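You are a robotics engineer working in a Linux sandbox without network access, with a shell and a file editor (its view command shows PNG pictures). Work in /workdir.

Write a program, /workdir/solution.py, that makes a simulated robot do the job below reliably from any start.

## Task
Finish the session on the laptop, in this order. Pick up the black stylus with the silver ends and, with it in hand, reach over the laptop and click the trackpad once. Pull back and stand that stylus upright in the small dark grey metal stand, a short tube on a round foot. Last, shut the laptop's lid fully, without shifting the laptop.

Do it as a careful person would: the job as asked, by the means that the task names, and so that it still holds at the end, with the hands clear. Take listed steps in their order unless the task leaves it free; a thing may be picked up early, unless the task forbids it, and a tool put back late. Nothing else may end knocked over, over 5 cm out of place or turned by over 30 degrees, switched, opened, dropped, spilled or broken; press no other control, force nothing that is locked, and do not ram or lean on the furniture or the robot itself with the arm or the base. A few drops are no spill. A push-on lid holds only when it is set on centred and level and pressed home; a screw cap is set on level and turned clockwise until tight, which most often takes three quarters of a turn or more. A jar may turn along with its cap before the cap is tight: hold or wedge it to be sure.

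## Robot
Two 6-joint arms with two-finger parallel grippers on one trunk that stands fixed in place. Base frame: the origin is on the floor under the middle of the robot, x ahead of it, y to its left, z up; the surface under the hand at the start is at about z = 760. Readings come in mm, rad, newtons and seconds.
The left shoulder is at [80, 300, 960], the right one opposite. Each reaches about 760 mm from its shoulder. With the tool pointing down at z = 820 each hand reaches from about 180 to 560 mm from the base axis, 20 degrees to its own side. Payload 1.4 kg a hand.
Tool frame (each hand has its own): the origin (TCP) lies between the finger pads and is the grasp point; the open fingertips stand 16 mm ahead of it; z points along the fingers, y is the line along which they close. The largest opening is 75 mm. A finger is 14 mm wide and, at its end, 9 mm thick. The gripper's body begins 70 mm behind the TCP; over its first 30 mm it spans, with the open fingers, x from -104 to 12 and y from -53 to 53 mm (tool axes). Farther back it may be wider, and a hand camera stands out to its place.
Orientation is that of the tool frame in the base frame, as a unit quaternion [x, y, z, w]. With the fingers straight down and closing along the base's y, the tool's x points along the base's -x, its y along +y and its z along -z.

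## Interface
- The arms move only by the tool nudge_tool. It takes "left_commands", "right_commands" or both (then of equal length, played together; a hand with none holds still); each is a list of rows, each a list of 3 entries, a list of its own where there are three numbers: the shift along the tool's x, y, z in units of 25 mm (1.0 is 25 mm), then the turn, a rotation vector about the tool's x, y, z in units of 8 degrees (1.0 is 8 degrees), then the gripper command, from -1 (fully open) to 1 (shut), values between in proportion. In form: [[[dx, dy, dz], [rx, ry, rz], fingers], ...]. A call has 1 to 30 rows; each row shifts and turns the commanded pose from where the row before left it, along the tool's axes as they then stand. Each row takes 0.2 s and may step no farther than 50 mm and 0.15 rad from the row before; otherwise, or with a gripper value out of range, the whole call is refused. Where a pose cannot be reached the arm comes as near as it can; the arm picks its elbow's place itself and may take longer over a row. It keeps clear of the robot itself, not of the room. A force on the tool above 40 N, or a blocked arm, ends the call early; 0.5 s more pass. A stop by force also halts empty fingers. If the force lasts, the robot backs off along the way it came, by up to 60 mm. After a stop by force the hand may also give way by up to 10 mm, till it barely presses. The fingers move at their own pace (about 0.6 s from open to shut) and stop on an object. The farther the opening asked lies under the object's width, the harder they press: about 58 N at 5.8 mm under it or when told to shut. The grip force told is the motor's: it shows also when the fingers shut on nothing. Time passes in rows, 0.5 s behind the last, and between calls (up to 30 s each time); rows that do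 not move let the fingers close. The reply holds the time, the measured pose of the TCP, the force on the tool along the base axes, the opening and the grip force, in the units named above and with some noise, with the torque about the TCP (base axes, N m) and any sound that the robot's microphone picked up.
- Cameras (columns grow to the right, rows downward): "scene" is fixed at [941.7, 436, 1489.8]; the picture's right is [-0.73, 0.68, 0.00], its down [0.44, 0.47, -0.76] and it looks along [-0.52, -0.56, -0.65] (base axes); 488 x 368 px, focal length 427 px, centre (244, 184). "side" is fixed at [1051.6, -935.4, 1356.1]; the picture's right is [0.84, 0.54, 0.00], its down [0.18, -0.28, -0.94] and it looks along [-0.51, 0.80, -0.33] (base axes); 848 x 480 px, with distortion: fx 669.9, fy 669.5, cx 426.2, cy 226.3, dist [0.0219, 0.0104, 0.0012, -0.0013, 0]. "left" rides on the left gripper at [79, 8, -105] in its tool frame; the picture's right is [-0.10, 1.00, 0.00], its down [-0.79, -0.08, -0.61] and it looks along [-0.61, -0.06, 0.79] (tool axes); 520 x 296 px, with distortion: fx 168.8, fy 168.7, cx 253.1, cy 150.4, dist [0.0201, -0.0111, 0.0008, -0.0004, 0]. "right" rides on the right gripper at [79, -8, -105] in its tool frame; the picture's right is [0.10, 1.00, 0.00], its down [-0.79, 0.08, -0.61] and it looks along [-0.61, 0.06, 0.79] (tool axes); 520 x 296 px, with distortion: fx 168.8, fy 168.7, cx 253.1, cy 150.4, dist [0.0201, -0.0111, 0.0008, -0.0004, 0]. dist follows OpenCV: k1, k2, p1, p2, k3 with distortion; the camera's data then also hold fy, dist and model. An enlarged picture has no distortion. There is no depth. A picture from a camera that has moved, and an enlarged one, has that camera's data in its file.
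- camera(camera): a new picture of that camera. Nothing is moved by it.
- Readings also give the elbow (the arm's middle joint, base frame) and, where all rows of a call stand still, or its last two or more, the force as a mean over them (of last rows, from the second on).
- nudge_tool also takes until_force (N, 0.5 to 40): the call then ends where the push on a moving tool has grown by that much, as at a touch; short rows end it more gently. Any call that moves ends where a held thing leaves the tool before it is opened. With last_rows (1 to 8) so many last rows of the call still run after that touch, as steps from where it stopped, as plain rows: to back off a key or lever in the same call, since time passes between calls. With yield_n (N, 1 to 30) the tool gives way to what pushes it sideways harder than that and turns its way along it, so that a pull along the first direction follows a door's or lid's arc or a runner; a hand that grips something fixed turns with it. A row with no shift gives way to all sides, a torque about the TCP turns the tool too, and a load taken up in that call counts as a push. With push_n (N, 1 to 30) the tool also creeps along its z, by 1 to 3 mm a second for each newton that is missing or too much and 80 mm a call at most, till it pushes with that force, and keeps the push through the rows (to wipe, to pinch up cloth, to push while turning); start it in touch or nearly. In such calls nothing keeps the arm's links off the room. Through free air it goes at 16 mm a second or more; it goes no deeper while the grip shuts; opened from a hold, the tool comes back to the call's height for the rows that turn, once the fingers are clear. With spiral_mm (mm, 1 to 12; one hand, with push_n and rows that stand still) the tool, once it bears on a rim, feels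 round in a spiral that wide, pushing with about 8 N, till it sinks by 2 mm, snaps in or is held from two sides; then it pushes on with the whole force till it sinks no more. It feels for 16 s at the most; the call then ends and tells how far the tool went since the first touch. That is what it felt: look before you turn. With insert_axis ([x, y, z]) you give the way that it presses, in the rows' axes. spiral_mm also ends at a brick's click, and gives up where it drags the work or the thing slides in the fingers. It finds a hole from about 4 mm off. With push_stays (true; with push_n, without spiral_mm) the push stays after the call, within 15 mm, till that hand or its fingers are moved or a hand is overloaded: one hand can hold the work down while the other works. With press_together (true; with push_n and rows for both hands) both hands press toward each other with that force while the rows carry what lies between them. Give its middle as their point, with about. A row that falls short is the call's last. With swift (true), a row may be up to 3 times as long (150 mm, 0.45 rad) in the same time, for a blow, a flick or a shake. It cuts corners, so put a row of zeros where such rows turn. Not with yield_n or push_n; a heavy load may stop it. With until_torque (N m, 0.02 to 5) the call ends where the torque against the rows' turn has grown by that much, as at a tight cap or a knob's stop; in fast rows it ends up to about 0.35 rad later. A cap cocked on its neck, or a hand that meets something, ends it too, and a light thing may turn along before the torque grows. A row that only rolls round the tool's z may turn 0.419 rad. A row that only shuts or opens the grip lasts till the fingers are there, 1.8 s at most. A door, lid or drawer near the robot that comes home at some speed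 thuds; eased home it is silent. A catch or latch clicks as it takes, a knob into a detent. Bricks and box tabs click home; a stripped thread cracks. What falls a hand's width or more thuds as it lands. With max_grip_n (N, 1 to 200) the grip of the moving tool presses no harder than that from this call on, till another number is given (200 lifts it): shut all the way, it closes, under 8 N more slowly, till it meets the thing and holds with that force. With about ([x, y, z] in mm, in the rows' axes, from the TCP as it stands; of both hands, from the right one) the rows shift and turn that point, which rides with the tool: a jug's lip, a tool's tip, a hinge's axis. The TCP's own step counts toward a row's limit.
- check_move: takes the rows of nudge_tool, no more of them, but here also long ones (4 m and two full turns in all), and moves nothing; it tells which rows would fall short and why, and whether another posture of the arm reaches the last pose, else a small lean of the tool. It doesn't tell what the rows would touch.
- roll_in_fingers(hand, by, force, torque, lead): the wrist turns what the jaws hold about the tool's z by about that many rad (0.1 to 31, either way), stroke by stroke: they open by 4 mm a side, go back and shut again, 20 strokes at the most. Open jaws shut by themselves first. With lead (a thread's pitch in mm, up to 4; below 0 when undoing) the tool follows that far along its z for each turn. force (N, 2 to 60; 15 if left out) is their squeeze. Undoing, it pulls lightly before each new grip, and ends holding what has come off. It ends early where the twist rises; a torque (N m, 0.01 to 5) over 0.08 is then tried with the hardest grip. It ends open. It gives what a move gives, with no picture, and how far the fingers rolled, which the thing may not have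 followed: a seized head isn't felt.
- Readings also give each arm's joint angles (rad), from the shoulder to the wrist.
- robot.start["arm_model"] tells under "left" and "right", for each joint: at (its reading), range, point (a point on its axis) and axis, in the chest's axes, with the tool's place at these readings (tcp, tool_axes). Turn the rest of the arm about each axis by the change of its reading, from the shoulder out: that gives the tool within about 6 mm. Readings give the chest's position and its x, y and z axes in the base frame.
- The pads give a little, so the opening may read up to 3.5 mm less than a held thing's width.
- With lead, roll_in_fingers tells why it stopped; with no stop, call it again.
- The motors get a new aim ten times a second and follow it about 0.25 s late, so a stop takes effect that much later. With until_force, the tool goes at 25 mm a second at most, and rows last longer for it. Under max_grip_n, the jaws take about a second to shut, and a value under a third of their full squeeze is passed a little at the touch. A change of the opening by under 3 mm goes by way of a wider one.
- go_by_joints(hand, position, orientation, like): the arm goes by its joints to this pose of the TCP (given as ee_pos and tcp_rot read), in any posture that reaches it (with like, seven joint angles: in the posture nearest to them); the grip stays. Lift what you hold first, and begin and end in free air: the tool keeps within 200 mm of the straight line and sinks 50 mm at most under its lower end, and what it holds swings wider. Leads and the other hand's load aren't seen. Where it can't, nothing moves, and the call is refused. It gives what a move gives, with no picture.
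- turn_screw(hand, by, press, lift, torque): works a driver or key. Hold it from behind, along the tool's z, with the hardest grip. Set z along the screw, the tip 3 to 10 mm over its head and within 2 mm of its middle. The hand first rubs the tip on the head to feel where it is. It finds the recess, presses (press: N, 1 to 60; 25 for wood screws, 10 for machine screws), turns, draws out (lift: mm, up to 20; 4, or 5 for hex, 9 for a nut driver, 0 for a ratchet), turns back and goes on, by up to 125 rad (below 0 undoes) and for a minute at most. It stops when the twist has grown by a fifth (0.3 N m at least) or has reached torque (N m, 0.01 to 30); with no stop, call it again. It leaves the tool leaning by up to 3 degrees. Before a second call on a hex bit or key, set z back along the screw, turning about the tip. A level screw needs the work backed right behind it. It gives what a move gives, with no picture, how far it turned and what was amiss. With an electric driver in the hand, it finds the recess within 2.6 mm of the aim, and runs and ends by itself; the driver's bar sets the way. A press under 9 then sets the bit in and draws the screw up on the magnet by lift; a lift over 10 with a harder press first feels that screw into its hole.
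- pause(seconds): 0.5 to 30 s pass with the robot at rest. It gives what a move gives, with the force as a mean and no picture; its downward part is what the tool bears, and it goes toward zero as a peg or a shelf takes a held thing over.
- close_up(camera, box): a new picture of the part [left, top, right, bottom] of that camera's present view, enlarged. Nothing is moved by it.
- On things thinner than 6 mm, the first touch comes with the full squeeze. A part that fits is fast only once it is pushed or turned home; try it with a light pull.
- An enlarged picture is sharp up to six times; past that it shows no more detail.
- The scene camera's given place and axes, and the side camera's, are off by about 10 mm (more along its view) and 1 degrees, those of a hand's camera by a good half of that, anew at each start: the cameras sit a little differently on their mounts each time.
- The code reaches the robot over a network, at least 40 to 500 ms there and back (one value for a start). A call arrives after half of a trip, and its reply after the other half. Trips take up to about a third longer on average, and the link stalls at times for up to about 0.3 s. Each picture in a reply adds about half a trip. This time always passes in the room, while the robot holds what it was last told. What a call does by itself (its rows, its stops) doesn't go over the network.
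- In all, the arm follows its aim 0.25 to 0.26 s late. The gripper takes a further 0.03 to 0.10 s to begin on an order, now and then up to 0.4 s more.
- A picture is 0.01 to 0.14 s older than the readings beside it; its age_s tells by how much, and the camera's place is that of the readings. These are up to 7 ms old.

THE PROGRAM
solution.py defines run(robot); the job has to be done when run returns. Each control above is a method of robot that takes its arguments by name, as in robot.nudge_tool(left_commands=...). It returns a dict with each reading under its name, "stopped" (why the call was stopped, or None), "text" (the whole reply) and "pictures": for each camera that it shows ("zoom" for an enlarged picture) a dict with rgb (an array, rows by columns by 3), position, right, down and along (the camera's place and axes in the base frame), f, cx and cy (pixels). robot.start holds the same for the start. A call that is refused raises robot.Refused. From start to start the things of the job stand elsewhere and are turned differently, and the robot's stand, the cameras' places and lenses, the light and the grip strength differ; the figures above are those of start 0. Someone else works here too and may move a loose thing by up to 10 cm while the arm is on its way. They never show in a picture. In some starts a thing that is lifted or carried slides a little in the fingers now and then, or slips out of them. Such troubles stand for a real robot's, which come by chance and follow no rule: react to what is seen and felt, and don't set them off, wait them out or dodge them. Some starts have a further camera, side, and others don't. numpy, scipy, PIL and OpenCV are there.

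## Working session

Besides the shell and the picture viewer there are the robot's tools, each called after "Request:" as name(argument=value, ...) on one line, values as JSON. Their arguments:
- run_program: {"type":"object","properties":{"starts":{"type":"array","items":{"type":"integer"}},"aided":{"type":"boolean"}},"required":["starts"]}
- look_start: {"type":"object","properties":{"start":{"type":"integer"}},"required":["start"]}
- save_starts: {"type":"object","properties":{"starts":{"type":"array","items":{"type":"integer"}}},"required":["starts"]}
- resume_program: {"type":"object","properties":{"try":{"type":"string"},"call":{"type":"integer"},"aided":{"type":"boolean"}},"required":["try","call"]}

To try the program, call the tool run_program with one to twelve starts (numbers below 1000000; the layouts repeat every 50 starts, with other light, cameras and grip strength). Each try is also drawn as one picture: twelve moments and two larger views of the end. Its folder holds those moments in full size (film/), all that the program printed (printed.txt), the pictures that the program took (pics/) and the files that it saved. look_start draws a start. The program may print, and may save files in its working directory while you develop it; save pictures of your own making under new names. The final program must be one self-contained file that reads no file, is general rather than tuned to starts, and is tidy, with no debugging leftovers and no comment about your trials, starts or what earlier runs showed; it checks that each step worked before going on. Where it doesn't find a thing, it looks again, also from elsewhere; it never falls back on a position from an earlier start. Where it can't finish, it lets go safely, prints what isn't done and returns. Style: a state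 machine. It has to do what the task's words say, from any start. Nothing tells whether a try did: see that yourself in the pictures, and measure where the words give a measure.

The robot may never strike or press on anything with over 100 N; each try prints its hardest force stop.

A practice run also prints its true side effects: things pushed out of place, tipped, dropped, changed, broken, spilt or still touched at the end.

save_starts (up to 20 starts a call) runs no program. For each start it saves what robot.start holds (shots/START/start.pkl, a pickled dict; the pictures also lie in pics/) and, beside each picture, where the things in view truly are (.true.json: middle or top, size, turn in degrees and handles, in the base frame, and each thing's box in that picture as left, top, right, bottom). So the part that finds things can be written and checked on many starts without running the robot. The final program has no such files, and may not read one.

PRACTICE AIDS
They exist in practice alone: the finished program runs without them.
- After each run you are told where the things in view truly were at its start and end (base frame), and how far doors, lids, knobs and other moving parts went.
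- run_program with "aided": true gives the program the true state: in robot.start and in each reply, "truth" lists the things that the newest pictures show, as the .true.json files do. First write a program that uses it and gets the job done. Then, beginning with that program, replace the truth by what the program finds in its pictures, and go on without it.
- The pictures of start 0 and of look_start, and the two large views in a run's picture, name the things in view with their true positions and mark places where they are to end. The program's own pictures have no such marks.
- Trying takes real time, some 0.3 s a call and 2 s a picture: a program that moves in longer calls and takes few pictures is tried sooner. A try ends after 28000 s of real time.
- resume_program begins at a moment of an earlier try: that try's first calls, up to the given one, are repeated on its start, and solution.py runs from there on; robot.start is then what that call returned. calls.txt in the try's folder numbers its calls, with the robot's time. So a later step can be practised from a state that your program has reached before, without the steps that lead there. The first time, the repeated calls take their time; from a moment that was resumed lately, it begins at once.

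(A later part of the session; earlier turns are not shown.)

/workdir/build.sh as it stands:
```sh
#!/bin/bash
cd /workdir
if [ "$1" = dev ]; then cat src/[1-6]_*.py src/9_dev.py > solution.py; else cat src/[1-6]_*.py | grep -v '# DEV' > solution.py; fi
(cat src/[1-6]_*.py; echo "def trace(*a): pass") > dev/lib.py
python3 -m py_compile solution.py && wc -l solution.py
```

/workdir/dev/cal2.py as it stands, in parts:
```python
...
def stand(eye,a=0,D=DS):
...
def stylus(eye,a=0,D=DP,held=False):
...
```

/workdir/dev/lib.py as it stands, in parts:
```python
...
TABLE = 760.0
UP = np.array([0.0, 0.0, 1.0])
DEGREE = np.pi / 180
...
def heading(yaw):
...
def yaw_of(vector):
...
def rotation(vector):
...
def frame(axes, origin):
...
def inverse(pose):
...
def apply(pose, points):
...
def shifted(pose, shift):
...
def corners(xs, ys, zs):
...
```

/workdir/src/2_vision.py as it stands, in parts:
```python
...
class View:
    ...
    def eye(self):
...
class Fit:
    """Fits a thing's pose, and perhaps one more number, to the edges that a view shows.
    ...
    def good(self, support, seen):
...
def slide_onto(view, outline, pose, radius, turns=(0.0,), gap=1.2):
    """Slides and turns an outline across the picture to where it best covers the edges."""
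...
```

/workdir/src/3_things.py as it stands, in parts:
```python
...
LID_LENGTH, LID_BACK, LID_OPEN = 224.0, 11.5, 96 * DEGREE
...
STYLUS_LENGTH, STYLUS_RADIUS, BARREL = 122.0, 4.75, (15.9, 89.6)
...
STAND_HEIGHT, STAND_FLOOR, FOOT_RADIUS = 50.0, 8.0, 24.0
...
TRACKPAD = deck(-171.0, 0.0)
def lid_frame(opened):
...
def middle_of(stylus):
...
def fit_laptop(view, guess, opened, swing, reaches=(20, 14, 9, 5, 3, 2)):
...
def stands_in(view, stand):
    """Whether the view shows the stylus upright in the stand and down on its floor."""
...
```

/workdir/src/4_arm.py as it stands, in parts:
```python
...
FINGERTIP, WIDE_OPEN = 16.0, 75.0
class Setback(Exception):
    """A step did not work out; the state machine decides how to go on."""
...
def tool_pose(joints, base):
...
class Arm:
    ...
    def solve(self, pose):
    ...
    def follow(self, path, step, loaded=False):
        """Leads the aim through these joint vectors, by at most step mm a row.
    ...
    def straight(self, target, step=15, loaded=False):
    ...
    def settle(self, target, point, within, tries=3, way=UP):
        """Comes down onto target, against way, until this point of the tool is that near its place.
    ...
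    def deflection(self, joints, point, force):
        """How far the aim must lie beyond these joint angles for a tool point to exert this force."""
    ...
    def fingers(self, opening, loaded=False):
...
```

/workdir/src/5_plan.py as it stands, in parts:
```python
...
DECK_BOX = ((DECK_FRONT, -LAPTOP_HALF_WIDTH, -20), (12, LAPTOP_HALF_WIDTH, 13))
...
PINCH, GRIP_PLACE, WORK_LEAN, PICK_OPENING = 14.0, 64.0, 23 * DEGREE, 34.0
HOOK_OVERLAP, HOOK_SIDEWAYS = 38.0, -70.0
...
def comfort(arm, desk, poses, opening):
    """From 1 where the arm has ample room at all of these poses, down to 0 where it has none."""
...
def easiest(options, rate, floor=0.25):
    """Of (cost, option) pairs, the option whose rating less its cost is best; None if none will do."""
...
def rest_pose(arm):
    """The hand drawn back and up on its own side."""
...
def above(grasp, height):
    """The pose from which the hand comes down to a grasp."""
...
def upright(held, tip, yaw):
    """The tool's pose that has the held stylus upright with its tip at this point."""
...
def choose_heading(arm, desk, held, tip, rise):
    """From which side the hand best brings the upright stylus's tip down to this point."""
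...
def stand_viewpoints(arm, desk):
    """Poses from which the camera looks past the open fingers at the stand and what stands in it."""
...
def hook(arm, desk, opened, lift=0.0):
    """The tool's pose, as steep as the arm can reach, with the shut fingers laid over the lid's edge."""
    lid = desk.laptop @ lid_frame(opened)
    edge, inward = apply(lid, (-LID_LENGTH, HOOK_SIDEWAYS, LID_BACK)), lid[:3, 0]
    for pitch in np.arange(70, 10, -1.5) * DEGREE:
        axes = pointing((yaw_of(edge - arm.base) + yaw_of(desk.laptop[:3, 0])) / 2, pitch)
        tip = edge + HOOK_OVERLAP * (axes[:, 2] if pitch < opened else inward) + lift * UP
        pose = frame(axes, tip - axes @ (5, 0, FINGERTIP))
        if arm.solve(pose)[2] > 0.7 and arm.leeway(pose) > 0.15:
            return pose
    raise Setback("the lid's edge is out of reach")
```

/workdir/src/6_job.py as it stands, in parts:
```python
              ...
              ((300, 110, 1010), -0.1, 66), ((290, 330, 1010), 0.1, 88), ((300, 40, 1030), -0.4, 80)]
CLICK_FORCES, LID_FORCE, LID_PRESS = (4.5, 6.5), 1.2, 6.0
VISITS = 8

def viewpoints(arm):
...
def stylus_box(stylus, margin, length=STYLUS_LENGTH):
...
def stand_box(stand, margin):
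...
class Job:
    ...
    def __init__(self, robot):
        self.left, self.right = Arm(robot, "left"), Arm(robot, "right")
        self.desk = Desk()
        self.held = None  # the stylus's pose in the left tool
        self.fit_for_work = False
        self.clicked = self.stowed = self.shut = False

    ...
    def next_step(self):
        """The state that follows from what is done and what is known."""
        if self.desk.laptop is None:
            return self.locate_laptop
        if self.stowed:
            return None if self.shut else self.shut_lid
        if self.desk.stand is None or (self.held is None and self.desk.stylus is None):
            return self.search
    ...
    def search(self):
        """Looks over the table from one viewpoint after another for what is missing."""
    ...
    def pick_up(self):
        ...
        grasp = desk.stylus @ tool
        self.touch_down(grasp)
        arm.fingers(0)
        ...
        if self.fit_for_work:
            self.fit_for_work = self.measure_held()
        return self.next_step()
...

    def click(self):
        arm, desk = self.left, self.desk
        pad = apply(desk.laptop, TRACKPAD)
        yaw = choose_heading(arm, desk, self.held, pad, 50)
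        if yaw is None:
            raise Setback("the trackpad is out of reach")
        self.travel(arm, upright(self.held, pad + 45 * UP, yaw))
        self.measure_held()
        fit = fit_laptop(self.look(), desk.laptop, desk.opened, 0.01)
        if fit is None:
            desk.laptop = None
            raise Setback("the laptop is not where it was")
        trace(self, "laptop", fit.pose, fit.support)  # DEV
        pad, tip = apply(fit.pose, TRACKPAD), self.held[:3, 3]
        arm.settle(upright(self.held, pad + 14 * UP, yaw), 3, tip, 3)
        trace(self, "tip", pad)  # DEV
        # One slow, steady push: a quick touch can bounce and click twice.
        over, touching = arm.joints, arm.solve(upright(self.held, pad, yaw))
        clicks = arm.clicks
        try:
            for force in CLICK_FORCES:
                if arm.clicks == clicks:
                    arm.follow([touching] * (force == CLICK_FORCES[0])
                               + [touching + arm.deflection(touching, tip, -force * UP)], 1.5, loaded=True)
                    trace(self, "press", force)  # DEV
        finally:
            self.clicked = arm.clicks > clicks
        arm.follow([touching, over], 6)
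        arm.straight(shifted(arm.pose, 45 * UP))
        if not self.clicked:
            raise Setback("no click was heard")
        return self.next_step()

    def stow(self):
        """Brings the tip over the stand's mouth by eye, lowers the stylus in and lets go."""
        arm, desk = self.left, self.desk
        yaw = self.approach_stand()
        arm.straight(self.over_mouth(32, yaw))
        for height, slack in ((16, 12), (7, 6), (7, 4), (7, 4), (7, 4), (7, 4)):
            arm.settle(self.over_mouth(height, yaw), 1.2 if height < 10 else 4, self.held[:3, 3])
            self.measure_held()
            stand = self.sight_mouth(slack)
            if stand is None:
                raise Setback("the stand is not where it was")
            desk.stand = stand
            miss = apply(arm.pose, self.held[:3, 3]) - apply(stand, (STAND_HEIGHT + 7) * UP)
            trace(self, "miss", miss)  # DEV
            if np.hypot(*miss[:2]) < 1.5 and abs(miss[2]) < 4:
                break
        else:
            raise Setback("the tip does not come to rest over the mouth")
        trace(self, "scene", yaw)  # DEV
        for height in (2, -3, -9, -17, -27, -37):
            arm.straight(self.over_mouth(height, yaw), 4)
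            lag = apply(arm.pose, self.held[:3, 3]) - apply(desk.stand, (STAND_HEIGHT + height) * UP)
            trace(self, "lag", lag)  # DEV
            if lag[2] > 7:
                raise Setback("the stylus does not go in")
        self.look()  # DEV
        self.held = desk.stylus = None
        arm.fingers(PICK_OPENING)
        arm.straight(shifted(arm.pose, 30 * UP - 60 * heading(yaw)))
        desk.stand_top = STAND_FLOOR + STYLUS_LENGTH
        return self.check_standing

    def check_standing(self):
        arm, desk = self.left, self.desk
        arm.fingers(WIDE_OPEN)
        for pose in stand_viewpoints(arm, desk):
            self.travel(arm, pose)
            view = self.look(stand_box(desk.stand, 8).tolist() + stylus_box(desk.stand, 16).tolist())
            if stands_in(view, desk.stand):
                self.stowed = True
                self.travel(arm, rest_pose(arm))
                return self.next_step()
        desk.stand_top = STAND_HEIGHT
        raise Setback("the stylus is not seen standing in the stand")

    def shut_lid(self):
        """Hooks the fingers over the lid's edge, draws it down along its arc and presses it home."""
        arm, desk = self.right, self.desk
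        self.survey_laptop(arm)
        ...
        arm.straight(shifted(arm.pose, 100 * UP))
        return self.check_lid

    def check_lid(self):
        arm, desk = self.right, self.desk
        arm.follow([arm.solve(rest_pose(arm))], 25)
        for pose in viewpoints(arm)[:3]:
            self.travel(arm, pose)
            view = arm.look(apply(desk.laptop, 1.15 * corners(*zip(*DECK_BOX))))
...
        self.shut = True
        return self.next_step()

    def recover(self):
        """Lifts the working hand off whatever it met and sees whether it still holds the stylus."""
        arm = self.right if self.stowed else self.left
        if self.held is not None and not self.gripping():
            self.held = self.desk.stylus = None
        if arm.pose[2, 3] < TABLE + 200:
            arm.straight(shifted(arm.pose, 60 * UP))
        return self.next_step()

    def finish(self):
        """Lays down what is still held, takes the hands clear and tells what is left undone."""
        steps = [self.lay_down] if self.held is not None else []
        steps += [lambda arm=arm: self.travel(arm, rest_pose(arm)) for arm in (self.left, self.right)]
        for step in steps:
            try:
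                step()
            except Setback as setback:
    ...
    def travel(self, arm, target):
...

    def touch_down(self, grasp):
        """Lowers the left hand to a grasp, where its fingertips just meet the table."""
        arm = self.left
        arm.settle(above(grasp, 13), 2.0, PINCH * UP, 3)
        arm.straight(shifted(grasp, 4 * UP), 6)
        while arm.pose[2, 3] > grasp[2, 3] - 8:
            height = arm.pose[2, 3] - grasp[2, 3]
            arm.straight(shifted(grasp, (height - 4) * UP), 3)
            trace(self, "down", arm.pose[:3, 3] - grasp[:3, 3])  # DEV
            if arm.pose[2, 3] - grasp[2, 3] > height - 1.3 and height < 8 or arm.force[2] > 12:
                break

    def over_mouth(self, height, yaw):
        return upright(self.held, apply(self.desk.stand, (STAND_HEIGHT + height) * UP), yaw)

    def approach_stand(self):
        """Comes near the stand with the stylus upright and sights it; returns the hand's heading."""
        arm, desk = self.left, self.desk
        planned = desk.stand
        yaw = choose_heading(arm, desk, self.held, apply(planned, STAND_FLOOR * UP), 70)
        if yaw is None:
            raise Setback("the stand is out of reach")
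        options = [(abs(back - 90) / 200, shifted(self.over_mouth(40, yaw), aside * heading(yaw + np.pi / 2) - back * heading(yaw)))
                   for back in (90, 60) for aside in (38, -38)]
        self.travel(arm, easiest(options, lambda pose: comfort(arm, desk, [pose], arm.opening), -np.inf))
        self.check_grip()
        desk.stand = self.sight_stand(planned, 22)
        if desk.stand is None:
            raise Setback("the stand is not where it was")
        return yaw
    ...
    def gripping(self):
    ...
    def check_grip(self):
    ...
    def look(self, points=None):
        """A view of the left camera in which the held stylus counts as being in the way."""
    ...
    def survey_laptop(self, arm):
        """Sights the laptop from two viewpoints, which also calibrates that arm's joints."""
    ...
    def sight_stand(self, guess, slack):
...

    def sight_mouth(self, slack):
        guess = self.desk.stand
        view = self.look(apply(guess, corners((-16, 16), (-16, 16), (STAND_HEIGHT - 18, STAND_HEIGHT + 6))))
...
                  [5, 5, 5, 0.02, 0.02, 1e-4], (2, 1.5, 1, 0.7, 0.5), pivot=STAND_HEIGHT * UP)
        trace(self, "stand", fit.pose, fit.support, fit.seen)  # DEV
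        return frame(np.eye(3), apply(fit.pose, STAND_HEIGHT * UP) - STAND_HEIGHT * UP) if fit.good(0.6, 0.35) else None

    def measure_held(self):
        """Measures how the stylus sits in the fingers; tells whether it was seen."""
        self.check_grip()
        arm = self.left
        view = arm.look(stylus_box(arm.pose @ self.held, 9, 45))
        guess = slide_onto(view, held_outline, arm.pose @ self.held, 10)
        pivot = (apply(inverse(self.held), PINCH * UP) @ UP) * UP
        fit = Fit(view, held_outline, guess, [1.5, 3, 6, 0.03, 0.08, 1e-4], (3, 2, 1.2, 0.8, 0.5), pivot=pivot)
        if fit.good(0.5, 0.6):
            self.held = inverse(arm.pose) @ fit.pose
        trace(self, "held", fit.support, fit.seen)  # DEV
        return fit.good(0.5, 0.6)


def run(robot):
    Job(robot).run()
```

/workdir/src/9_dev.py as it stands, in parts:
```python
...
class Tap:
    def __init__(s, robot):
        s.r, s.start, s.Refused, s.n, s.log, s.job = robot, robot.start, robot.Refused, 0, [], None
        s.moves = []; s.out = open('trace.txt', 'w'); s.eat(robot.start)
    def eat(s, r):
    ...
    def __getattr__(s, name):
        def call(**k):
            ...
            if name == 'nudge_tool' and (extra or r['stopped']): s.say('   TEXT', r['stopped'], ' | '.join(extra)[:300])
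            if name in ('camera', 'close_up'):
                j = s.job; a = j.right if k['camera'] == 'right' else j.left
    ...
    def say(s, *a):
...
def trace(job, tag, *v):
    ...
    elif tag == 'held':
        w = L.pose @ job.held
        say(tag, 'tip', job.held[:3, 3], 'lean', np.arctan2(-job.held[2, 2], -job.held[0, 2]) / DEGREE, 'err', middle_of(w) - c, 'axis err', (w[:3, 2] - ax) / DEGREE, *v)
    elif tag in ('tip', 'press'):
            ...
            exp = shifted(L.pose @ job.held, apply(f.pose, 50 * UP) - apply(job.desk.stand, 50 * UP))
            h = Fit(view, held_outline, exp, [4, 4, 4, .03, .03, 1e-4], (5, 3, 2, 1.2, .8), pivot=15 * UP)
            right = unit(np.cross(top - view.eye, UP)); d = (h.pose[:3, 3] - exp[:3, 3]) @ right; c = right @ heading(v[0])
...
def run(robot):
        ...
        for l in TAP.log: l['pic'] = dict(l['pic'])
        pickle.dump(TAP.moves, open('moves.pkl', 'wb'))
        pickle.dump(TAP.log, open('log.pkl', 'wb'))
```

```bash
cd /workdir; python3 - <<'E'
s=open('src/6_job.py').read()
def sub(old,new):
    global s
    assert s.count(old)==1,(s.count(old),old)
    s=s.replace(old,new)
def method(name,new):
    global s
    a=s.index(f'    def {name}(');
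    import re
    m=re.search(r'\n(    def |    # [A-Z].*\.\n\n|\n\ndef )',s[a+10:]);b=a+10+m.start()+1
    s=s[:a]+new.lstrip('\n')+('\n' if not m.group(1).startswith('\n') else '')+s[b:]

method('click','''
    def click(self):
        """Brings the upright stylus over the trackpad and pushes until the click is heard."""
        arm, desk = self.left, self.desk
        pad = apply(desk.laptop, TRACKPAD)
        yaw = self.heading_for(pad, 55)
        self.travel(arm, upright(self.held, pad + 50 * UP, yaw))
        self.measure_held()
        fit = fit_laptop(self.look(), desk.laptop, desk.opened, 0.01)
        if fit is None:
            arm.straight(shifted(arm.pose, 60 * UP))
            return self.locate_laptop
        trace(self, "laptop", fit.pose, fit.support)  # DEV
        pad, tip, clicks = apply(fit.pose, TRACKPAD), self.held[:3, 3], arm.clicks
        over, touching = (arm.solve(upright(self.held, pad + height * UP, yaw)) for height in (18, 0))
        try:
            arm.settle(tool_pose(over, arm.base), tip, 3)
            trace(self, "tip", pad)  # DEV
            # One slow, steady push, for a quick touch can bounce and click twice.
            for force in CLICK_FORCES:
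                if arm.clicks == clicks:
                    arm.follow([touching + arm.deflection(touching, tip, -force * UP)], 1.5, loaded=True)
                    trace(self, "press", force)  # DEV
        finally:
            self.clicked = arm.clicks > clicks
        arm.follow([touching, over], 6)
        arm.straight(shifted(arm.pose, 50 * UP))
        if not self.clicked:
            raise Setback("no click was heard")
        return self.next_step()
''')
sub("CLICK_FORCES, LID_FORCE, LID_PRESS = (4.5, 6.5), 1.2, 6.0","CLICK_FORCES, LID_DRAG, LID_PRESS = (0.0, 4.5, 6.5), 1.0, 6.0")
method('stow','''
    def stow(self):
        """Brings the tip over the stand's mouth by eye, lowers the stylus in and lets go."""
        arm, desk = self.left, self.desk
        yaw = self.approach_stand()
        arm.straight(self.over_mouth(40, yaw))
        for height, within, slack in [(18, 4, 12), (HOVER, 1.2, 6)] + [(HOVER, 1.2, 4)] * 4:
            arm.settle(self.over_mouth(height, yaw), self.held[:3, 3], within)
            if not self.measure_held():
                self.fit_for_work = False
                raise Setback("the stylus is not seen in the fingers")
            desk.stand = self.sight_mouth(slack)
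            miss = self.tip_miss(HOVER)
            trace(self, "miss", miss)  # DEV
            if np.hypot(*miss[:2]) < 1.5 and abs(miss[2]) < 4:
                break
        else:
            raise Setback("the tip does not come to rest over the mouth")
        trace(self, "scene", yaw)  # DEV
        for heights in ((4, 0, -4, -8), (-12, -16), (-22, -28, -34, -DEPTH)):
            arm.follow([arm.solve(self.over_mouth(height, yaw)) for height in heights], 2.5, loaded=True)
            trace(self, "lag", self.tip_miss(heights[-1]))  # DEV
            self.check_grip()
            if self.tip_miss(heights[-1])[2] > 9:
                raise Setback("the stylus does not go in")
        self.look()  # DEV
        self.held = desk.stylus = None
        arm.fingers(PICK_OPENING)
        arm.straight(shifted(arm.pose, 30 * UP - 60 * heading(yaw)))
        return self.check_standing
''')
sub("VISITS = 8","HOVER, DEPTH = 8.0, 39.0\nVISITS = 8")
method('check_standing','''
    def check_standing(self):
        arm, desk = self.left, self.desk
        desk.stand_top = STAND_FLOOR + STYLUS_LENGTH
        arm.fingers(WIDE_OPEN)
        for pose in stand_viewpoints(arm, desk):
            self.travel(arm, pose)
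            if stands_in(self.look(np.vstack([stand_box(desk.stand, 8), stylus_box(desk.stand, 16)])), desk.stand):
                self.stowed = True
                self.travel(arm, rest_pose(arm))
                return self.next_step()
        self.travel(arm, rest_pose(arm))
        desk.stand, desk.stand_top = None, STAND_HEIGHT
        arm.fingers(0)
        raise Setback("the stylus is not seen standing in the stand")
''')
method('shut_lid','''
    def locate_lid(self):
        self.survey_laptop(self.right)
        return self.shut_lid

    def shut_lid(self):
        """Hooks the fingers over the lid's edge, draws it down along its arc and presses it home."""
        arm, desk, tip = self.right, self.desk, FINGERTIP * UP
        start = hook(arm, desk, desk.opened + 0.03, 50)
        self.travel(arm, shifted(start, 20 * UP - 130 * heading(yaw_of(start[:3, 2]))))
        arm.straight(shifted(start, 10 * UP))
        arm.settle(hook(arm, desk, desk.opened + 0.03), tip, 5, 2)
        trace(self, "lid")  # DEV
        drag, glide = [], []
        for opened in np.linspace(desk.opened, 0, 25):
            pose, closing = hook(arm, desk, opened), -(desk.laptop @ lid_frame(opened))[:3, 2]
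            joints = arm.solve(pose)
            if pose[:3, 2] @ closing < 0:
                # The fingers lie flatter than the lid: they bear down on its edge and drag it.
                joints += arm.deflection(joints, tip, LID_DRAG * pose[:3, 0] / max(pose[:3, 0] @ closing, 0.4))
            (drag if pose[:3, 2] @ closing < 0.1 else glide).append(joints)
        arm.follow(drag, 8)
        trace(self, "lid", np.linspace(desk.opened, 0, 25)[len(drag) - 1] / DEGREE, arm.pose[:3, 3] - tool_pose(drag[-1], arm.base)[:3, 3])  # DEV
        for part in np.array_split(glide[:-2], 4):
            arm.follow(part, 8)
            trace(self, "lid", arm.pose[:3, 3] - tool_pose(part[-1], arm.base)[:3, 3])  # DEV
        clicks = arm.clicks
        arm.follow(glide[-2:] + [joints + arm.deflection(joints, tip, -LID_PRESS * UP)], 3, loaded=True)
        trace(self, "lid", 0, arm.pose[:3, 3] - pose[:3, 3])  # DEV
        self.latched |= arm.clicks > clicks
        arm.follow([joints], 6)
        desk.opened = 0.0
        arm.straight(shifted(arm.pose, 100 * UP))
        return self.check_lid
''')
method('check_lid','''
    def check_lid(self):
        """The lid counts as shut if it is seen lying flat; where it isn't seen, if its catch was heard."""
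        arm, desk = self.right, self.desk
        desk.opened = LID_OPEN
        arm.follow([arm.solve(rest_pose(arm))], 25)
        self.shut = self.latched
        for pose in viewpoints(arm)[:3]:
            self.travel(arm, pose)
            view = arm.look(apply(desk.laptop, 1.15 * corners(*zip(*DECK_BOX))))
            fit = Fit(view, lid_outline, desk.laptop, [4, 4, 3, 0.006, 0.006, 0.01, 0.1], (16, 10, 6, 4, 3))
            trace(self, "laptop", fit.pose, fit.support, fit.seen, fit.extra / DEGREE, (fit.pose - desk.laptop)[:3, 3])  # DEV
            if fit.good(0.7, 0.6):
                self.shut = fit.extra < (5 if self.latched else 1) * DEGREE
                break
        return None if self.shut else self.shut_lid
''')
sub("        desk.opened = 0.0\n","")
sub("        desk.opened = LID_OPEN\n","")
sub("self.clicked = self.stowed = self.shut = False","self.clicked = self.stowed = self.latched = self.shut = False")
sub("return None if self.shut else self.shut_lid\n        if self.desk.stand","return self.shut_lid if self.right.offsets.any() else self.locate_lid\n        if self.desk.stand")
method('recover','''
    def recover(self):
        """Lifts the working hand off whatever it met and sees whether it still holds the stylus."""
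        arm, desk = self.right if self.stowed else self.left, self.desk
        lost = self.held is not None and not self.gripping()
        if lost:
            tip = apply(arm.pose, self.held[:3, 3])
            self.held = desk.stylus = None
            if self.clicked and desk.stand is not None and np.linalg.norm((tip - desk.stand[:3, 3])[:2]) < 15:
                arm.fingers(PICK_OPENING)
                arm.straight(shifted(arm.pose, 40 * UP - 60 * heading(yaw_of(arm.pose[:3, 2]))))
                return self.check_standing
        if arm.pose[2, 3] < TABLE + 200:
            arm.straight(shifted(arm.pose, 70 * UP))
        return self.next_step()
''')
method('touch_down','''
    def touch_down(self, grasp):
        """Lowers the left hand to a grasp, where its fingertips just meet the table."""
        arm = self.left
        arm.settle(above(grasp, 12), PINCH * UP, 2.0, way=above(grasp, 1)[:3, 3] - grasp[:3, 3])
        height = np.inf
        for aim in range(3, -22, -3):
            arm.follow([arm.solve(above(grasp, aim) if aim > 0 else shifted(grasp, aim * UP))], 2.5, loaded=True)
            before, height = height, arm.pose[2, 3] - grasp[2, 3]
            trace(self, "down", aim, arm.pose[:3, 3] - grasp[:3, 3])  # DEV
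            if height - aim > 7 and before - height < 1.2:
                break
''')
method('over_mouth','''
    def heading_for(self, tip, rise):
        yaw = choose_heading(self.left, self.desk, self.held, tip, rise)
        if yaw is None:
            self.fit_for_work = False
            raise Setback("the stylus cannot be brought there as it is held")
        return yaw

    def over_mouth(self, height, yaw):
        return upright(self.held, apply(self.desk.stand, (STAND_HEIGHT + height) * UP), yaw)

    def tip_miss(self, height):
        """Where the held stylus's tip is, from the point at this height over the stand's mouth."""
        return apply(self.left.pose, self.held[:3, 3]) - apply(self.desk.stand, (STAND_HEIGHT + height) * UP)
''')
method('approach_stand','''
    def approach_stand(self):
        """Comes near the stand with the stylus upright and sights it; returns the hand's heading."""
        arm, desk = self.left, self.desk
        yaw = self.heading_for(apply(desk.stand, STAND_FLOOR * UP), 85)
        options = [(abs(back - 90) / 200, shifted(self.over_mouth(40, yaw), rotation(yaw * UP) @ (-back, aside, 0)))
                   for back in (90, 60) for aside in (38, -38)]
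        self.travel(arm, easiest(options, lambda pose: comfort(arm, desk, [pose], arm.opening), -np.inf))
        self.measure_held()
        desk.stand = self.sight_stand(desk.stand, 22)
        if desk.stand is None:
            raise Setback("the stand is not where it was")
        return yaw
''')
method('sight_mouth','''
    def sight_mouth(self, slack):
        """The stand's pose from a close look at its mouth; it is forgotten if it isn't there."""
        guess = self.desk.stand
        view = self.look(apply(guess, corners((-16, 16), (-16, 16), (STAND_HEIGHT - 18, STAND_HEIGHT + 6))))
        fit = Fit(view, stand_outline, slide_onto(view, stand_outline, guess, slack, gap=0.8),
                  [5, 5, 5, 0.02, 0.02, 1e-4], (2, 1.5, 1, 0.7, 0.5), pivot=STAND_HEIGHT * UP)
        trace(self, "stand", fit.pose, fit.support, fit.seen)  # DEV
        if not fit.good(0.6, 0.35):
            self.desk.stand = None
            raise Setback("the stand is not where it was")
        return frame(np.eye(3), apply(fit.pose, STAND_HEIGHT * UP) - STAND_HEIGHT * UP)
''')
method('measure_held','''
    def measure_held(self):
        """Measures how the stylus sits in the fingers; tells whether it was seen."""
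        self.check_grip()
        arm = self.left
        for slack, turns in ((9, [0.0]), (28, np.arange(-9, 10, 3) * DEGREE)):
            view = arm.look(stylus_box(arm.pose @ self.held, slack, 45))
            guess = inverse(arm.pose) @ slide_onto(view, held_outline, arm.pose @ self.held, slack, turns)
            # The picture tells depth poorly, but the pinch lies at a known depth in the fingers.
            pinch = -guess[0, 3] / guess[0, 2] * UP
            sight = apply(guess, pinch) - arm.mount[:3, 3]
            guess = shifted(guess, sight * (PINCH - apply(guess, pinch)[2]) / sight[2])
            fit = Fit(view, held_outline, arm.pose @ guess, [0.3, 3, 6, 0.03, 0.1, 1e-4, 0.3], (3, 2, 1.2, 0.8, 0.5),
                      0.15, pinch)
            trace(self, "held", inverse(arm.pose) @ fit.pose, fit.support, fit.seen, fit.extra)  # DEV
            if fit.good(0.55, 0.6):
                self.held = inverse(arm.pose) @ fit.pose
                return True
        return False
''')
open('src/6_job.py','w').write(s)

s=open('src/5_plan.py').read()
sub("tip = edge + HOOK_OVERLAP * (axes[:, 2] if pitch < opened else inward) + lift * UP",
    "tip = edge + lift * UP + (HOOK_OVERLAP * axes[:, 2] if pitch < opened\n                                  else (HOOK_OVERLAP + 15 * (pitch - opened)) * inward)")
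open('src/5_plan.py','w').write(s)

s=open('src/9_dev.py').read()
sub('''        w = L.pose @ job.held
        say(tag, 'tip', job.held[:3, 3], 'lean', np.arctan2(-job.held[2, 2], -job.held[0, 2]) / DEGREE, 'err', middle_of(w) - c, 'axis err', (w[:3, 2] - ax) / DEGREE, *v)''',
'''        h = v[0]; w = L.pose @ h
        say(tag, 'tip', h[:3, 3], 'lean', np.arctan2(-h[2, 2], -h[0, 2]) / DEGREE, 'err', middle_of(w) - c, 'open', L.opening, *v[1:])''')
sub('''            if name in ('camera', 'close_up'):''','''            if name == 'nudge_tool' and s.job is not None:
                s.reads.append(dict(n=s.n, state=getattr(s, 'state', ''), held=s.job.held, offsets=s.job.left.offsets, stylus=[t for t in r.get('truth', []) if t['name'] == 'stylus'], **{k: v for k, v in r.items() if k.startswith(('left', 'right', 'clock'))}))
            if name in ('camera', 'close_up'):''')
sub("s.moves = [];","s.moves = []; s.reads = [];")
sub("pickle.dump(TAP.moves, open('moves.pkl', 'wb'))","pickle.dump(TAP.moves, open('moves.pkl', 'wb')); pickle.dump(TAP.reads, open('reads.pkl', 'wb'))")
sub("(5, 3, 2, 1.2, .8), pivot=15 * UP)","(5, 3, 2, 1.2, .8), 0.1, pivot=15 * UP)")
open('src/9_dev.py','w').write(s)
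E
./build.sh dev; cd dev; timeout 500 python3 mock.py 0 | tail; tail -5 /tmp/trace.txt | cut -c1-160; grep == /tmp/trace.txt | tr '\n' ' '
```

```text
1399 solution.py
Done.
111 p29    TEXT None heard: click
112 p29    TEXT None heard: click
113 p30 laptop err [-0.0 -0.0 0.0] rot [0.0 0.0 -0.0] 1.00 1.00 0.00 [0.0 0.0 0.0]
114 p30    TEXT None heard: click
115 p30    TEXT None heard: click
0 p-1 == prepare t=0 5 p1 == locate_laptop t=0 11 p5 == search t=0 15 p8 == pick_up t=0 33 p10 == lay_down t=0 46 p10 == pick_up t=0 65 p13 == click t=0 71 p15 == stow t=0 89 p24 == check_standing t=0 93 p25 == locate_lid t=0 99 p29 == shut_lid t=0 110 p29 == check_lid t=0 
```

Request:
run_program(starts=[16,30,3,27], aided=true)

```text
start 16: the program ran to its end; ended at 202 s after 135 calls; force stops 0; side effects: none; picture: runs/012_start16/film.png
truly, at the start (base frame, mm): stylus middle [518.0, 188.0, 765.0], turned 9.0 degrees; trackpad middle [435.0, -100.0, 768.0], slid to -0.0 (shut 0.0, open 1.0); stylus stand top [614.0, 101.0, 768.0], turned 176.0 degrees; laptop lid middle [627.0, -100.0, 880.0], turned to 95.7 degrees (shut 0.0, open 105.0); right arrow key middle [492.0, -229.0, 771.0], slid to -0.0 (shut 0.0, open 1.0); right shift key middle [516.0, -217.0, 771.0], slid to -0.0 (shut 0.0, open 1.0); enter key middle [535.0, -221.0, 772.0], slid to -0.0 (shut 0.0, open 1.0); right ctrl key middle [497.0, -171.0, 771.0], slid to -0.0 (shut 0.0, open 1.0); slash key middle [516.0, -186.0, 771.0], slid to -0.0 (shut 0.0, open 1.0); memory card middle [562.0, -258.0, 769.0], turned 0.0 degrees; backslash key middle [554.0, -229.0, 772.0], slid to -0.0 (shut 0.0, open 1.0); quote key middle [535.0, -195.0, 772.0], slid to -0.0 (shut 0.0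, open 1.0); menu key middle [497.0, -152.0, 771.0], slid to -0.0 (shut 0.0, open 1.0); full stop key middle [516.0, -167.0, 771.0], slid to -0.0 (shut 0.0, open 1.0); right bracket key middle [554.0, -210.0, 772.0], slid to -0.0 (shut 0.0, open 1.0); semicolon key middle [535.0, -176.0, 772.0], slid to -0.0 (shut 0.0, open 1.0)
truly, at the end (base frame, mm): stylus middle [618.0, 102.0, 829.0], turned -17.0 degrees; trackpad middle [435.0, -100.0, 768.0], slid to -0.0 (shut 0.0, open 1.0); stylus stand top [613.0, 101.0, 768.0], turned 176.0 degrees; laptop lid middle [498.0, -100.0, 774.0], turned to -0.0 degrees (shut 0.0, open 105.0); right shift key middle [516.0, -217.0, 771.0], slid to -0.0 (shut 0.0, open 1.0); right ctrl key middle [497.0, -171.0, 771.0], slid to -0.0 (shut 0.0, open 1.0); enter key middle [535.0, -221.0, 772.0], slid to -0.0 (shut 0.0, open 1.0); slash key middle [516.0, -186.0, 771.0], slid to -0.0 (shut 0.0, open 1.0); menu key middle [497.0, -152.0, 771.0], slid to -0.0 (shut 0.0, open 1.0); quote key middle [535.0, -195.0, 772.0], slid to -0.0 (shut 0.0, open 1.0); memory card middle [561.0, -258.0, 769.0], turned 0.0 degrees; backslash key middle [554.0, -229.0, 772.0], slid to -0.0 (shut 0.0, open 1.0); full stop key middle [516.0, -167.0, 771.0], slid to -0.0 (shut 0.0, open 1.0); right bracket key middle [554.0, -210.0, 772.0], slid to -0.0 (shut 0.0, open 1.0); semicolon key middle [535.0, -176.0, 772.0], slid to -0.0 (shut 0.0, open 1.0); right alt key middle [497.0, -133.0, 771.0], slid to -0.0 (shut 0.0, open 1.0)
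truly, parts that move: trackpad slides from 0 (shut) to 1 (open) mm: -0 at the start, -0 to 0.6 on the way, -0 at the end; laptop lid turns from 0 (shut) to 105 (open) degrees: 95.7 at the start, -0 to 95.7 on the way, -0 at the end; right arrow key slides from 0 (shut) to 1 (open) mm: -0 at the start, -0 to -0 on the way, -0 at the end; right shift key slides from 0 (shut) to 1 (open) mm: -0 at the start, -0 to -0 on the way, -0 at the end; enter key slides from 0 (shut) to 1 (open) mm: -0 at the start, -0 to -0 on the way, -0 at the end; right ctrl key slides from 0 (shut) to 1 (open) mm: -0 at the start, -0 to -0 on the way, -0 at the end; slash key slides from 0 (shut) to 1 (open) mm: -0 at the start, -0 to -0 on the way, -0 at the end; backslash key slides from 0 (shut) to 1 (open) mm: -0 at the start, -0 to -0 on the way, -0 at the end
Done.

start 30: the program ran to its end; ended at 117 s after 85 calls; force stops 0; side effects: none; picture: runs/012_start30/film.png
truly, at the start (base frame, mm): stylus middle [406.0, 157.0, 765.0], turned 121.0 degrees; trackpad middle [435.0, -100.0, 768.0], slid to -0.0 (shut 0.0, open 1.0); stylus stand top [541.0, 101.0, 768.0], turned 175.0 degrees; laptop lid middle [627.0, -100.0, 880.0], turned to 95.7 degrees (shut 0.0, open 105.0); right shift key middle [516.0, -217.0, 771.0], slid to -0.0 (shut 0.0, open 1.0); enter key middle [535.0, -221.0, 772.0], slid to -0.0 (shut 0.0, open 1.0); right ctrl key middle [497.0, -171.0, 771.0], slid to -0.0 (shut 0.0, open 1.0); slash key middle [516.0, -186.0, 771.0], slid to -0.0 (shut 0.0, open 1.0); memory card middle [562.0, -258.0, 769.0], turned 0.0 degrees; backslash key middle [554.0, -229.0, 772.0], slid to -0.0 (shut 0.0, open 1.0); quote key middle [535.0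, -195.0, 772.0], slid to -0.0 (shut 0.0, open 1.0); menu key middle [497.0, -152.0, 771.0], slid to -0.0 (shut 0.0, open 1.0); full stop key middle [516.0, -167.0, 771.0], slid to -0.0 (shut 0.0, open 1.0); right bracket key middle [554.0, -210.0, 772.0], slid to -0.0 (shut 0.0, open 1.0); semicolon key middle [535.0, -176.0, 772.0], slid to -0.0 (shut 0.0, open 1.0); backspace key middle [574.0, -224.0, 773.0], slid to -0.0 (shut 0.0, open 1.0)
truly, at the end (base frame, mm): stylus middle [406.0, 157.0, 765.0], turned 121.0 degrees; trackpad middle [435.0, -100.0, 768.0], slid to -0.0 (shut 0.0, open 1.0); stylus stand top [541.0, 101.0, 768.0], turned 175.0 degrees; laptop lid middle [627.0, -100.0, 880.0], turned to 95.7 degrees (shut 0.0, open 105.0); right shift key middle [516.0, -217.0, 771.0], slid to -0.0 (shut 0.0, open 1.0); right ctrl key middle [497.0, -171.0, 771.0], slid to -0.0 (shut 0.0, open 1.0); enter key middle [535.0, -221.0, 772.0], slid to -0.0 (shut 0.0, open 1.0); slash key middle [516.0, -186.0, 771.0], slid to -0.0 (shut 0.0, open 1.0); menu key middle [497.0, -152.0, 771.0], slid to -0.0 (shut 0.0, open 1.0); full stop key middle [516.0, -167.0, 771.0], slid to -0.0 (shut 0.0, open 1.0); semicolon key middle [535.0, -176.0, 772.0], slid to -0.0 (shut 0.0, open 1.0); right alt key middle [497.0, -133.0, 771.0], slid to -0.0 (shut 0.0, open 1.0); comma key middle [516.0, -148.0, 771.0], slid to -0.0 (shut 0.0, open 1.0); backspace key middle [574.0, -224.0, 773.0], slid to -0.0 (shut 0.0, open 1.0); letter l key middle [535.0, -157.0, 772.0], slid to -0.0 (shut 0.0, open 1.0); letter m key middle [516.0, -129.0, 771.0], slid to -0.0 (shut 0.0, open 1.0)
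truly, parts that move: trackpad slides from 0 (shut) to 1 (open) mm: -0 at the start, -0 to -0 on the way, -0 at the end; laptop lid turns from 0 (shut) to 105 (open) degrees: 95.7 at the start, 95.7 to 95.7 on the way, 95.7 at the end; right shift key slides from 0 (shut) to 1 (open) mm: -0 at the start, -0 to -0 on the way, -0 at the end; enter key slides from 0 (shut) to 1 (open) mm: -0 at the start, -0 to -0 on the way, -0 at the end; right ctrl key slides from 0 (shut) to 1 (open) mm: -0 at the start, -0 to -0 on the way, -0 at the end; slash key slides from 0 (shut) to 1 (open) mm: -0 at the start, -0 to -0 on the way, -0 at the end; backslash key slides from 0 (shut) to 1 (open) mm: -0 at the start, -0 to -0 on the way, -0 at the end; quote key slides from 0 (shut) to 1 (open) mm: -0 at the start, -0 to -0 on the way, -0 at the end
pick_up: the stylus is not where it was
pick_up: the stylus is not where it was
pick_up: the stylus is not where it was
pick_up: the stylus is not where it was
pick_up: the stylus is not where it was
pick_up: the stylus is not where it was
pick_up: the stylus is not where it was
pick_up: the stylus is not where it was
Not done: the trackpad is not clicked; the stylus is not in its stand; the lid is not shut

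start 3: the program ran to its end; ended at 231 s after 124 calls; force stops 0; side effects: none; picture: runs/012_start3/film.png
truly, at the start (base frame, mm): stylus middle [586.0, 99.0, 765.0], turned 15.0 degrees; trackpad middle [485.0, -100.0, 768.0], slid to -0.0 (shut 0.0, open 1.0); stylus stand top [744.0, 209.0, 768.0], turned -82.0 degrees; laptop lid middle [677.0, -100.0, 880.0], turned to 95.7 degrees (shut 0.0, open 105.0); right arrow key middle [542.0, -229.0, 771.0], slid to -0.0 (shut 0.0, open 1.0); down arrow key middle [542.0, -210.0, 771.0], slid to -0.0 (shut 0.0, open 1.0); up arrow key middle [551.0, -210.0, 771.0], slid to -0.0 (shut 0.0, open 1.0); left arrow key middle [542.0, -190.0, 771.0], slid to -0.0 (shut 0.0, open 1.0); right shift key middle [566.0, -217.0, 771.0], slid to -0.0 (shut 0.0, open 1.0); right ctrl key middle [547.0, -171.0, 771.0], slid to -0.0 (shut 0.0, open 1.0); enter key middle [585.0, -221.0, 772.0], slid to -0.0 (shut 0.0, open 1.0); slash key middle [566.0, -186.0, 771.0], slid to -0.0 (shut 0.0, open 1.0); menu key middle [547.0, -152.0, 771.0], slid to -0.0 (shut 0.0, open 1.0); full stop key middle [566.0, -167.0, 771.0], slid to -0.0 (shut 0.0, open 1.0); quote key middle [585.0, -195.0, 772.0], slid to -0.0 (shut 0.0, open 1.0); backslash key middle [604.0, -229.0, 772.0], slid to -0.0 (shut 0.0, open 1.0)
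truly, at the end (base frame, mm): stylus middle [748.0, 211.0, 828.0], turned 6.0 degrees; trackpad middle [485.0, -100.0, 768.0], slid to -0.0 (shut 0.0, open 1.0); stylus stand top [743.0, 209.0, 768.0], turned -81.0 degrees; laptop lid middle [548.0, -100.0, 774.0], turned to -0.0 degrees (shut 0.0, open 105.0); right arrow key middle [542.0, -229.0, 771.0], slid to -0.0 (shut 0.0, open 1.0); down arrow key middle [542.0, -210.0, 771.0], slid to -0.0 (shut 0.0, open 1.0); up arrow key middle [551.0, -210.0, 771.0], slid to -0.0 (shut 0.0, open 1.0); left arrow key middle [542.0, -190.0, 771.0], slid to -0.0 (shut 0.0, open 1.0); right shift key middle [566.0, -217.0, 771.0], slid to -0.0 (shut 0.0, open 1.0); right ctrl key middle [547.0, -171.0, 771.0], slid to -0.0 (shut 0.0, open 1.0); enter key middle [585.0, -221.0, 772.0], slid to -0.0 (shut 0.0, open 1.0); slash key middle [566.0, -186.0, 771.0], slid to -0.0 (shut 0.0, open 1.0); menu key middle [547.0, -152.0, 771.0], slid to -0.0 (shut 0.0, open 1.0); full stop key middle [566.0, -167.0, 771.0], slid to -0.0 (shut 0.0, open 1.0); quote key middle [585.0, -195.0, 772.0], slid to -0.0 (shut 0.0, open 1.0); backslash key middle [604.0, -229.0, 772.0], slid to -0.0 (shut 0.0, open 1.0)
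truly, parts that move: trackpad slides from 0 (shut) to 1 (open) mm: -0 at the start, -0 to 0.6 on the way, -0 at the end; laptop lid turns from 0 (shut) to 105 (open) degrees: 95.7 at the start, -0 to 95.9 on the way, -0 at the end; right arrow key slides from 0 (shut) to 1 (open) mm: -0 at the start, -0 to -0 on the way, -0 at the end; down arrow key slides from 0 (shut) to 1 (open) mm: -0 at the start, -0 to -0 on the way, -0 at the end; up arrow key slides from 0 (shut) to 1 (open) mm: -0 at the start, -0 to -0 on the way, -0 at the end; left arrow key slides from 0 (shut) to 1 (open) mm: -0 at the start, -0 to -0 on the way, -0 at the end; right shift key slides from 0 (shut) to 1 (open) mm: -0 at the start, -0 to -0 on the way, -0 at the end; right ctrl key slides from 0 (shut) to 1 (open) mm: -0 at the start, -0 to -0 on the way, -0 at the end
Done.

start 27: the program ran to its end; ended at 200 s after 117 calls; force stops 0; side effects: none; picture: runs/012_start27/film.png
truly, at the start (base frame, mm): stylus middle [635.0, 114.0, 765.0], turned -141.0 degrees; trackpad middle [485.0, -150.0, 768.0], slid to -0.0 (shut 0.0, open 1.0); stylus stand top [596.0, 210.0, 768.0], turned 40.0 degrees; laptop lid middle [677.0, -150.0, 880.0], turned to 95.7 degrees (shut 0.0, open 105.0); right arrow key middle [542.0, -279.0, 771.0], slid to -0.0 (shut 0.0, open 1.0); down arrow key middle [542.0, -260.0, 771.0], slid to -0.0 (shut 0.0, open 1.0); left arrow key middle [542.0, -240.0, 771.0], slid to -0.0 (shut 0.0, open 1.0); right ctrl key middle [547.0, -221.0, 771.0], slid to -0.0 (shut 0.0, open 1.0); right shift key middle [566.0, -267.0, 771.0], slid to -0.0 (shut 0.0, open 1.0); menu key middle [547.0, -202.0, 771.0], slid to -0.0 (shut 0.0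, open 1.0); slash key middle [566.0, -236.0, 771.0], slid to -0.0 (shut 0.0, open 1.0); full stop key middle [566.0, -217.0, 771.0], slid to -0.0 (shut 0.0, open 1.0); right alt key middle [547.0, -183.0, 771.0], slid to -0.0 (shut 0.0, open 1.0); enter key middle [585.0, -271.0, 772.0], slid to -0.0 (shut 0.0, open 1.0); quote key middle [585.0, -245.0, 772.0], slid to -0.0 (shut 0.0, open 1.0); comma key middle [566.0, -198.0, 771.0], slid to -0.0 (shut 0.0, open 1.0)
truly, at the end (base frame, mm): stylus middle [600.0, 212.0, 829.0], turned -1.0 degrees; trackpad middle [485.0, -150.0, 768.0], slid to -0.0 (shut 0.0, open 1.0); stylus stand top [596.0, 210.0, 768.0], turned 40.0 degrees; laptop lid middle [548.0, -150.0, 774.0], turned to -0.0 degrees (shut 0.0, open 105.0); enter key middle [585.0, -271.0, 772.0], slid to -0.0 (shut 0.0, open 1.0); quote key middle [585.0, -245.0, 772.0], slid to -0.0 (shut 0.0, open 1.0); semicolon key middle [585.0, -226.0, 772.0], slid to -0.0 (shut 0.0, open 1.0); backslash key middle [604.0, -279.0, 772.0], slid to -0.0 (shut 0.0, open 1.0); right bracket key middle [604.0, -260.0, 772.0], slid to -0.0 (shut 0.0, open 1.0); memory card middle [611.0, -308.0, 769.0], turned 0.0 degrees; letter m key middle [566.0, -179.0, 771.0], slid to -0.0 (shut 0.0, open 1.0); letter l key middle [585.0, -207.0, 772.0], slid to -0.0 (shut 0.0, open 1.0); stylus stand middle [596.0, 210.0, 785.0], turned 40.0 degrees; left bracket key middle [604.0, -240.0, 772.0], slid to -0.0 (shut 0.0, open 1.0); letter k key middle [585.0, -188.0, 772.0], slid to -0.0 (shut 0.0, open 1.0); letter n key middle [566.0, -160.0, 771.0], slid to -0.0 (shut 0.0, open 1.0)
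truly, parts that move: trackpad slides from 0 (shut) to 1 (open) mm: -0 at the start, -0 to 0.6 on the way, -0 at the end; laptop lid turns from 0 (shut) to 105 (open) degrees: 95.7 at the start, -0 to 95.7 on the way, -0 at the end; right arrow key slides from 0 (shut) to 1 (open) mm: -0 at the start, -0 to -0 on the way, -0 at the end; down arrow key slides from 0 (shut) to 1 (open) mm: -0 at the start, -0 to -0 on the way, -0 at the end; left arrow key slides from 0 (shut) to 1 (open) mm: -0 at the start, -0 to -0 on the way, -0 at the end; right ctrl key slides from 0 (shut) to 1 (open) mm: -0 at the start, -0 to -0 on the way, -0 at the end; right shift key slides from 0 (shut) to 1 (open) mm: -0 at the start, -0 to -0 on the way, -0 at the end; menu key slides from 0 (shut) to 1 (open) mm: -0 at the start, -0 to -0 on the way, -0 at the end
Done.
```

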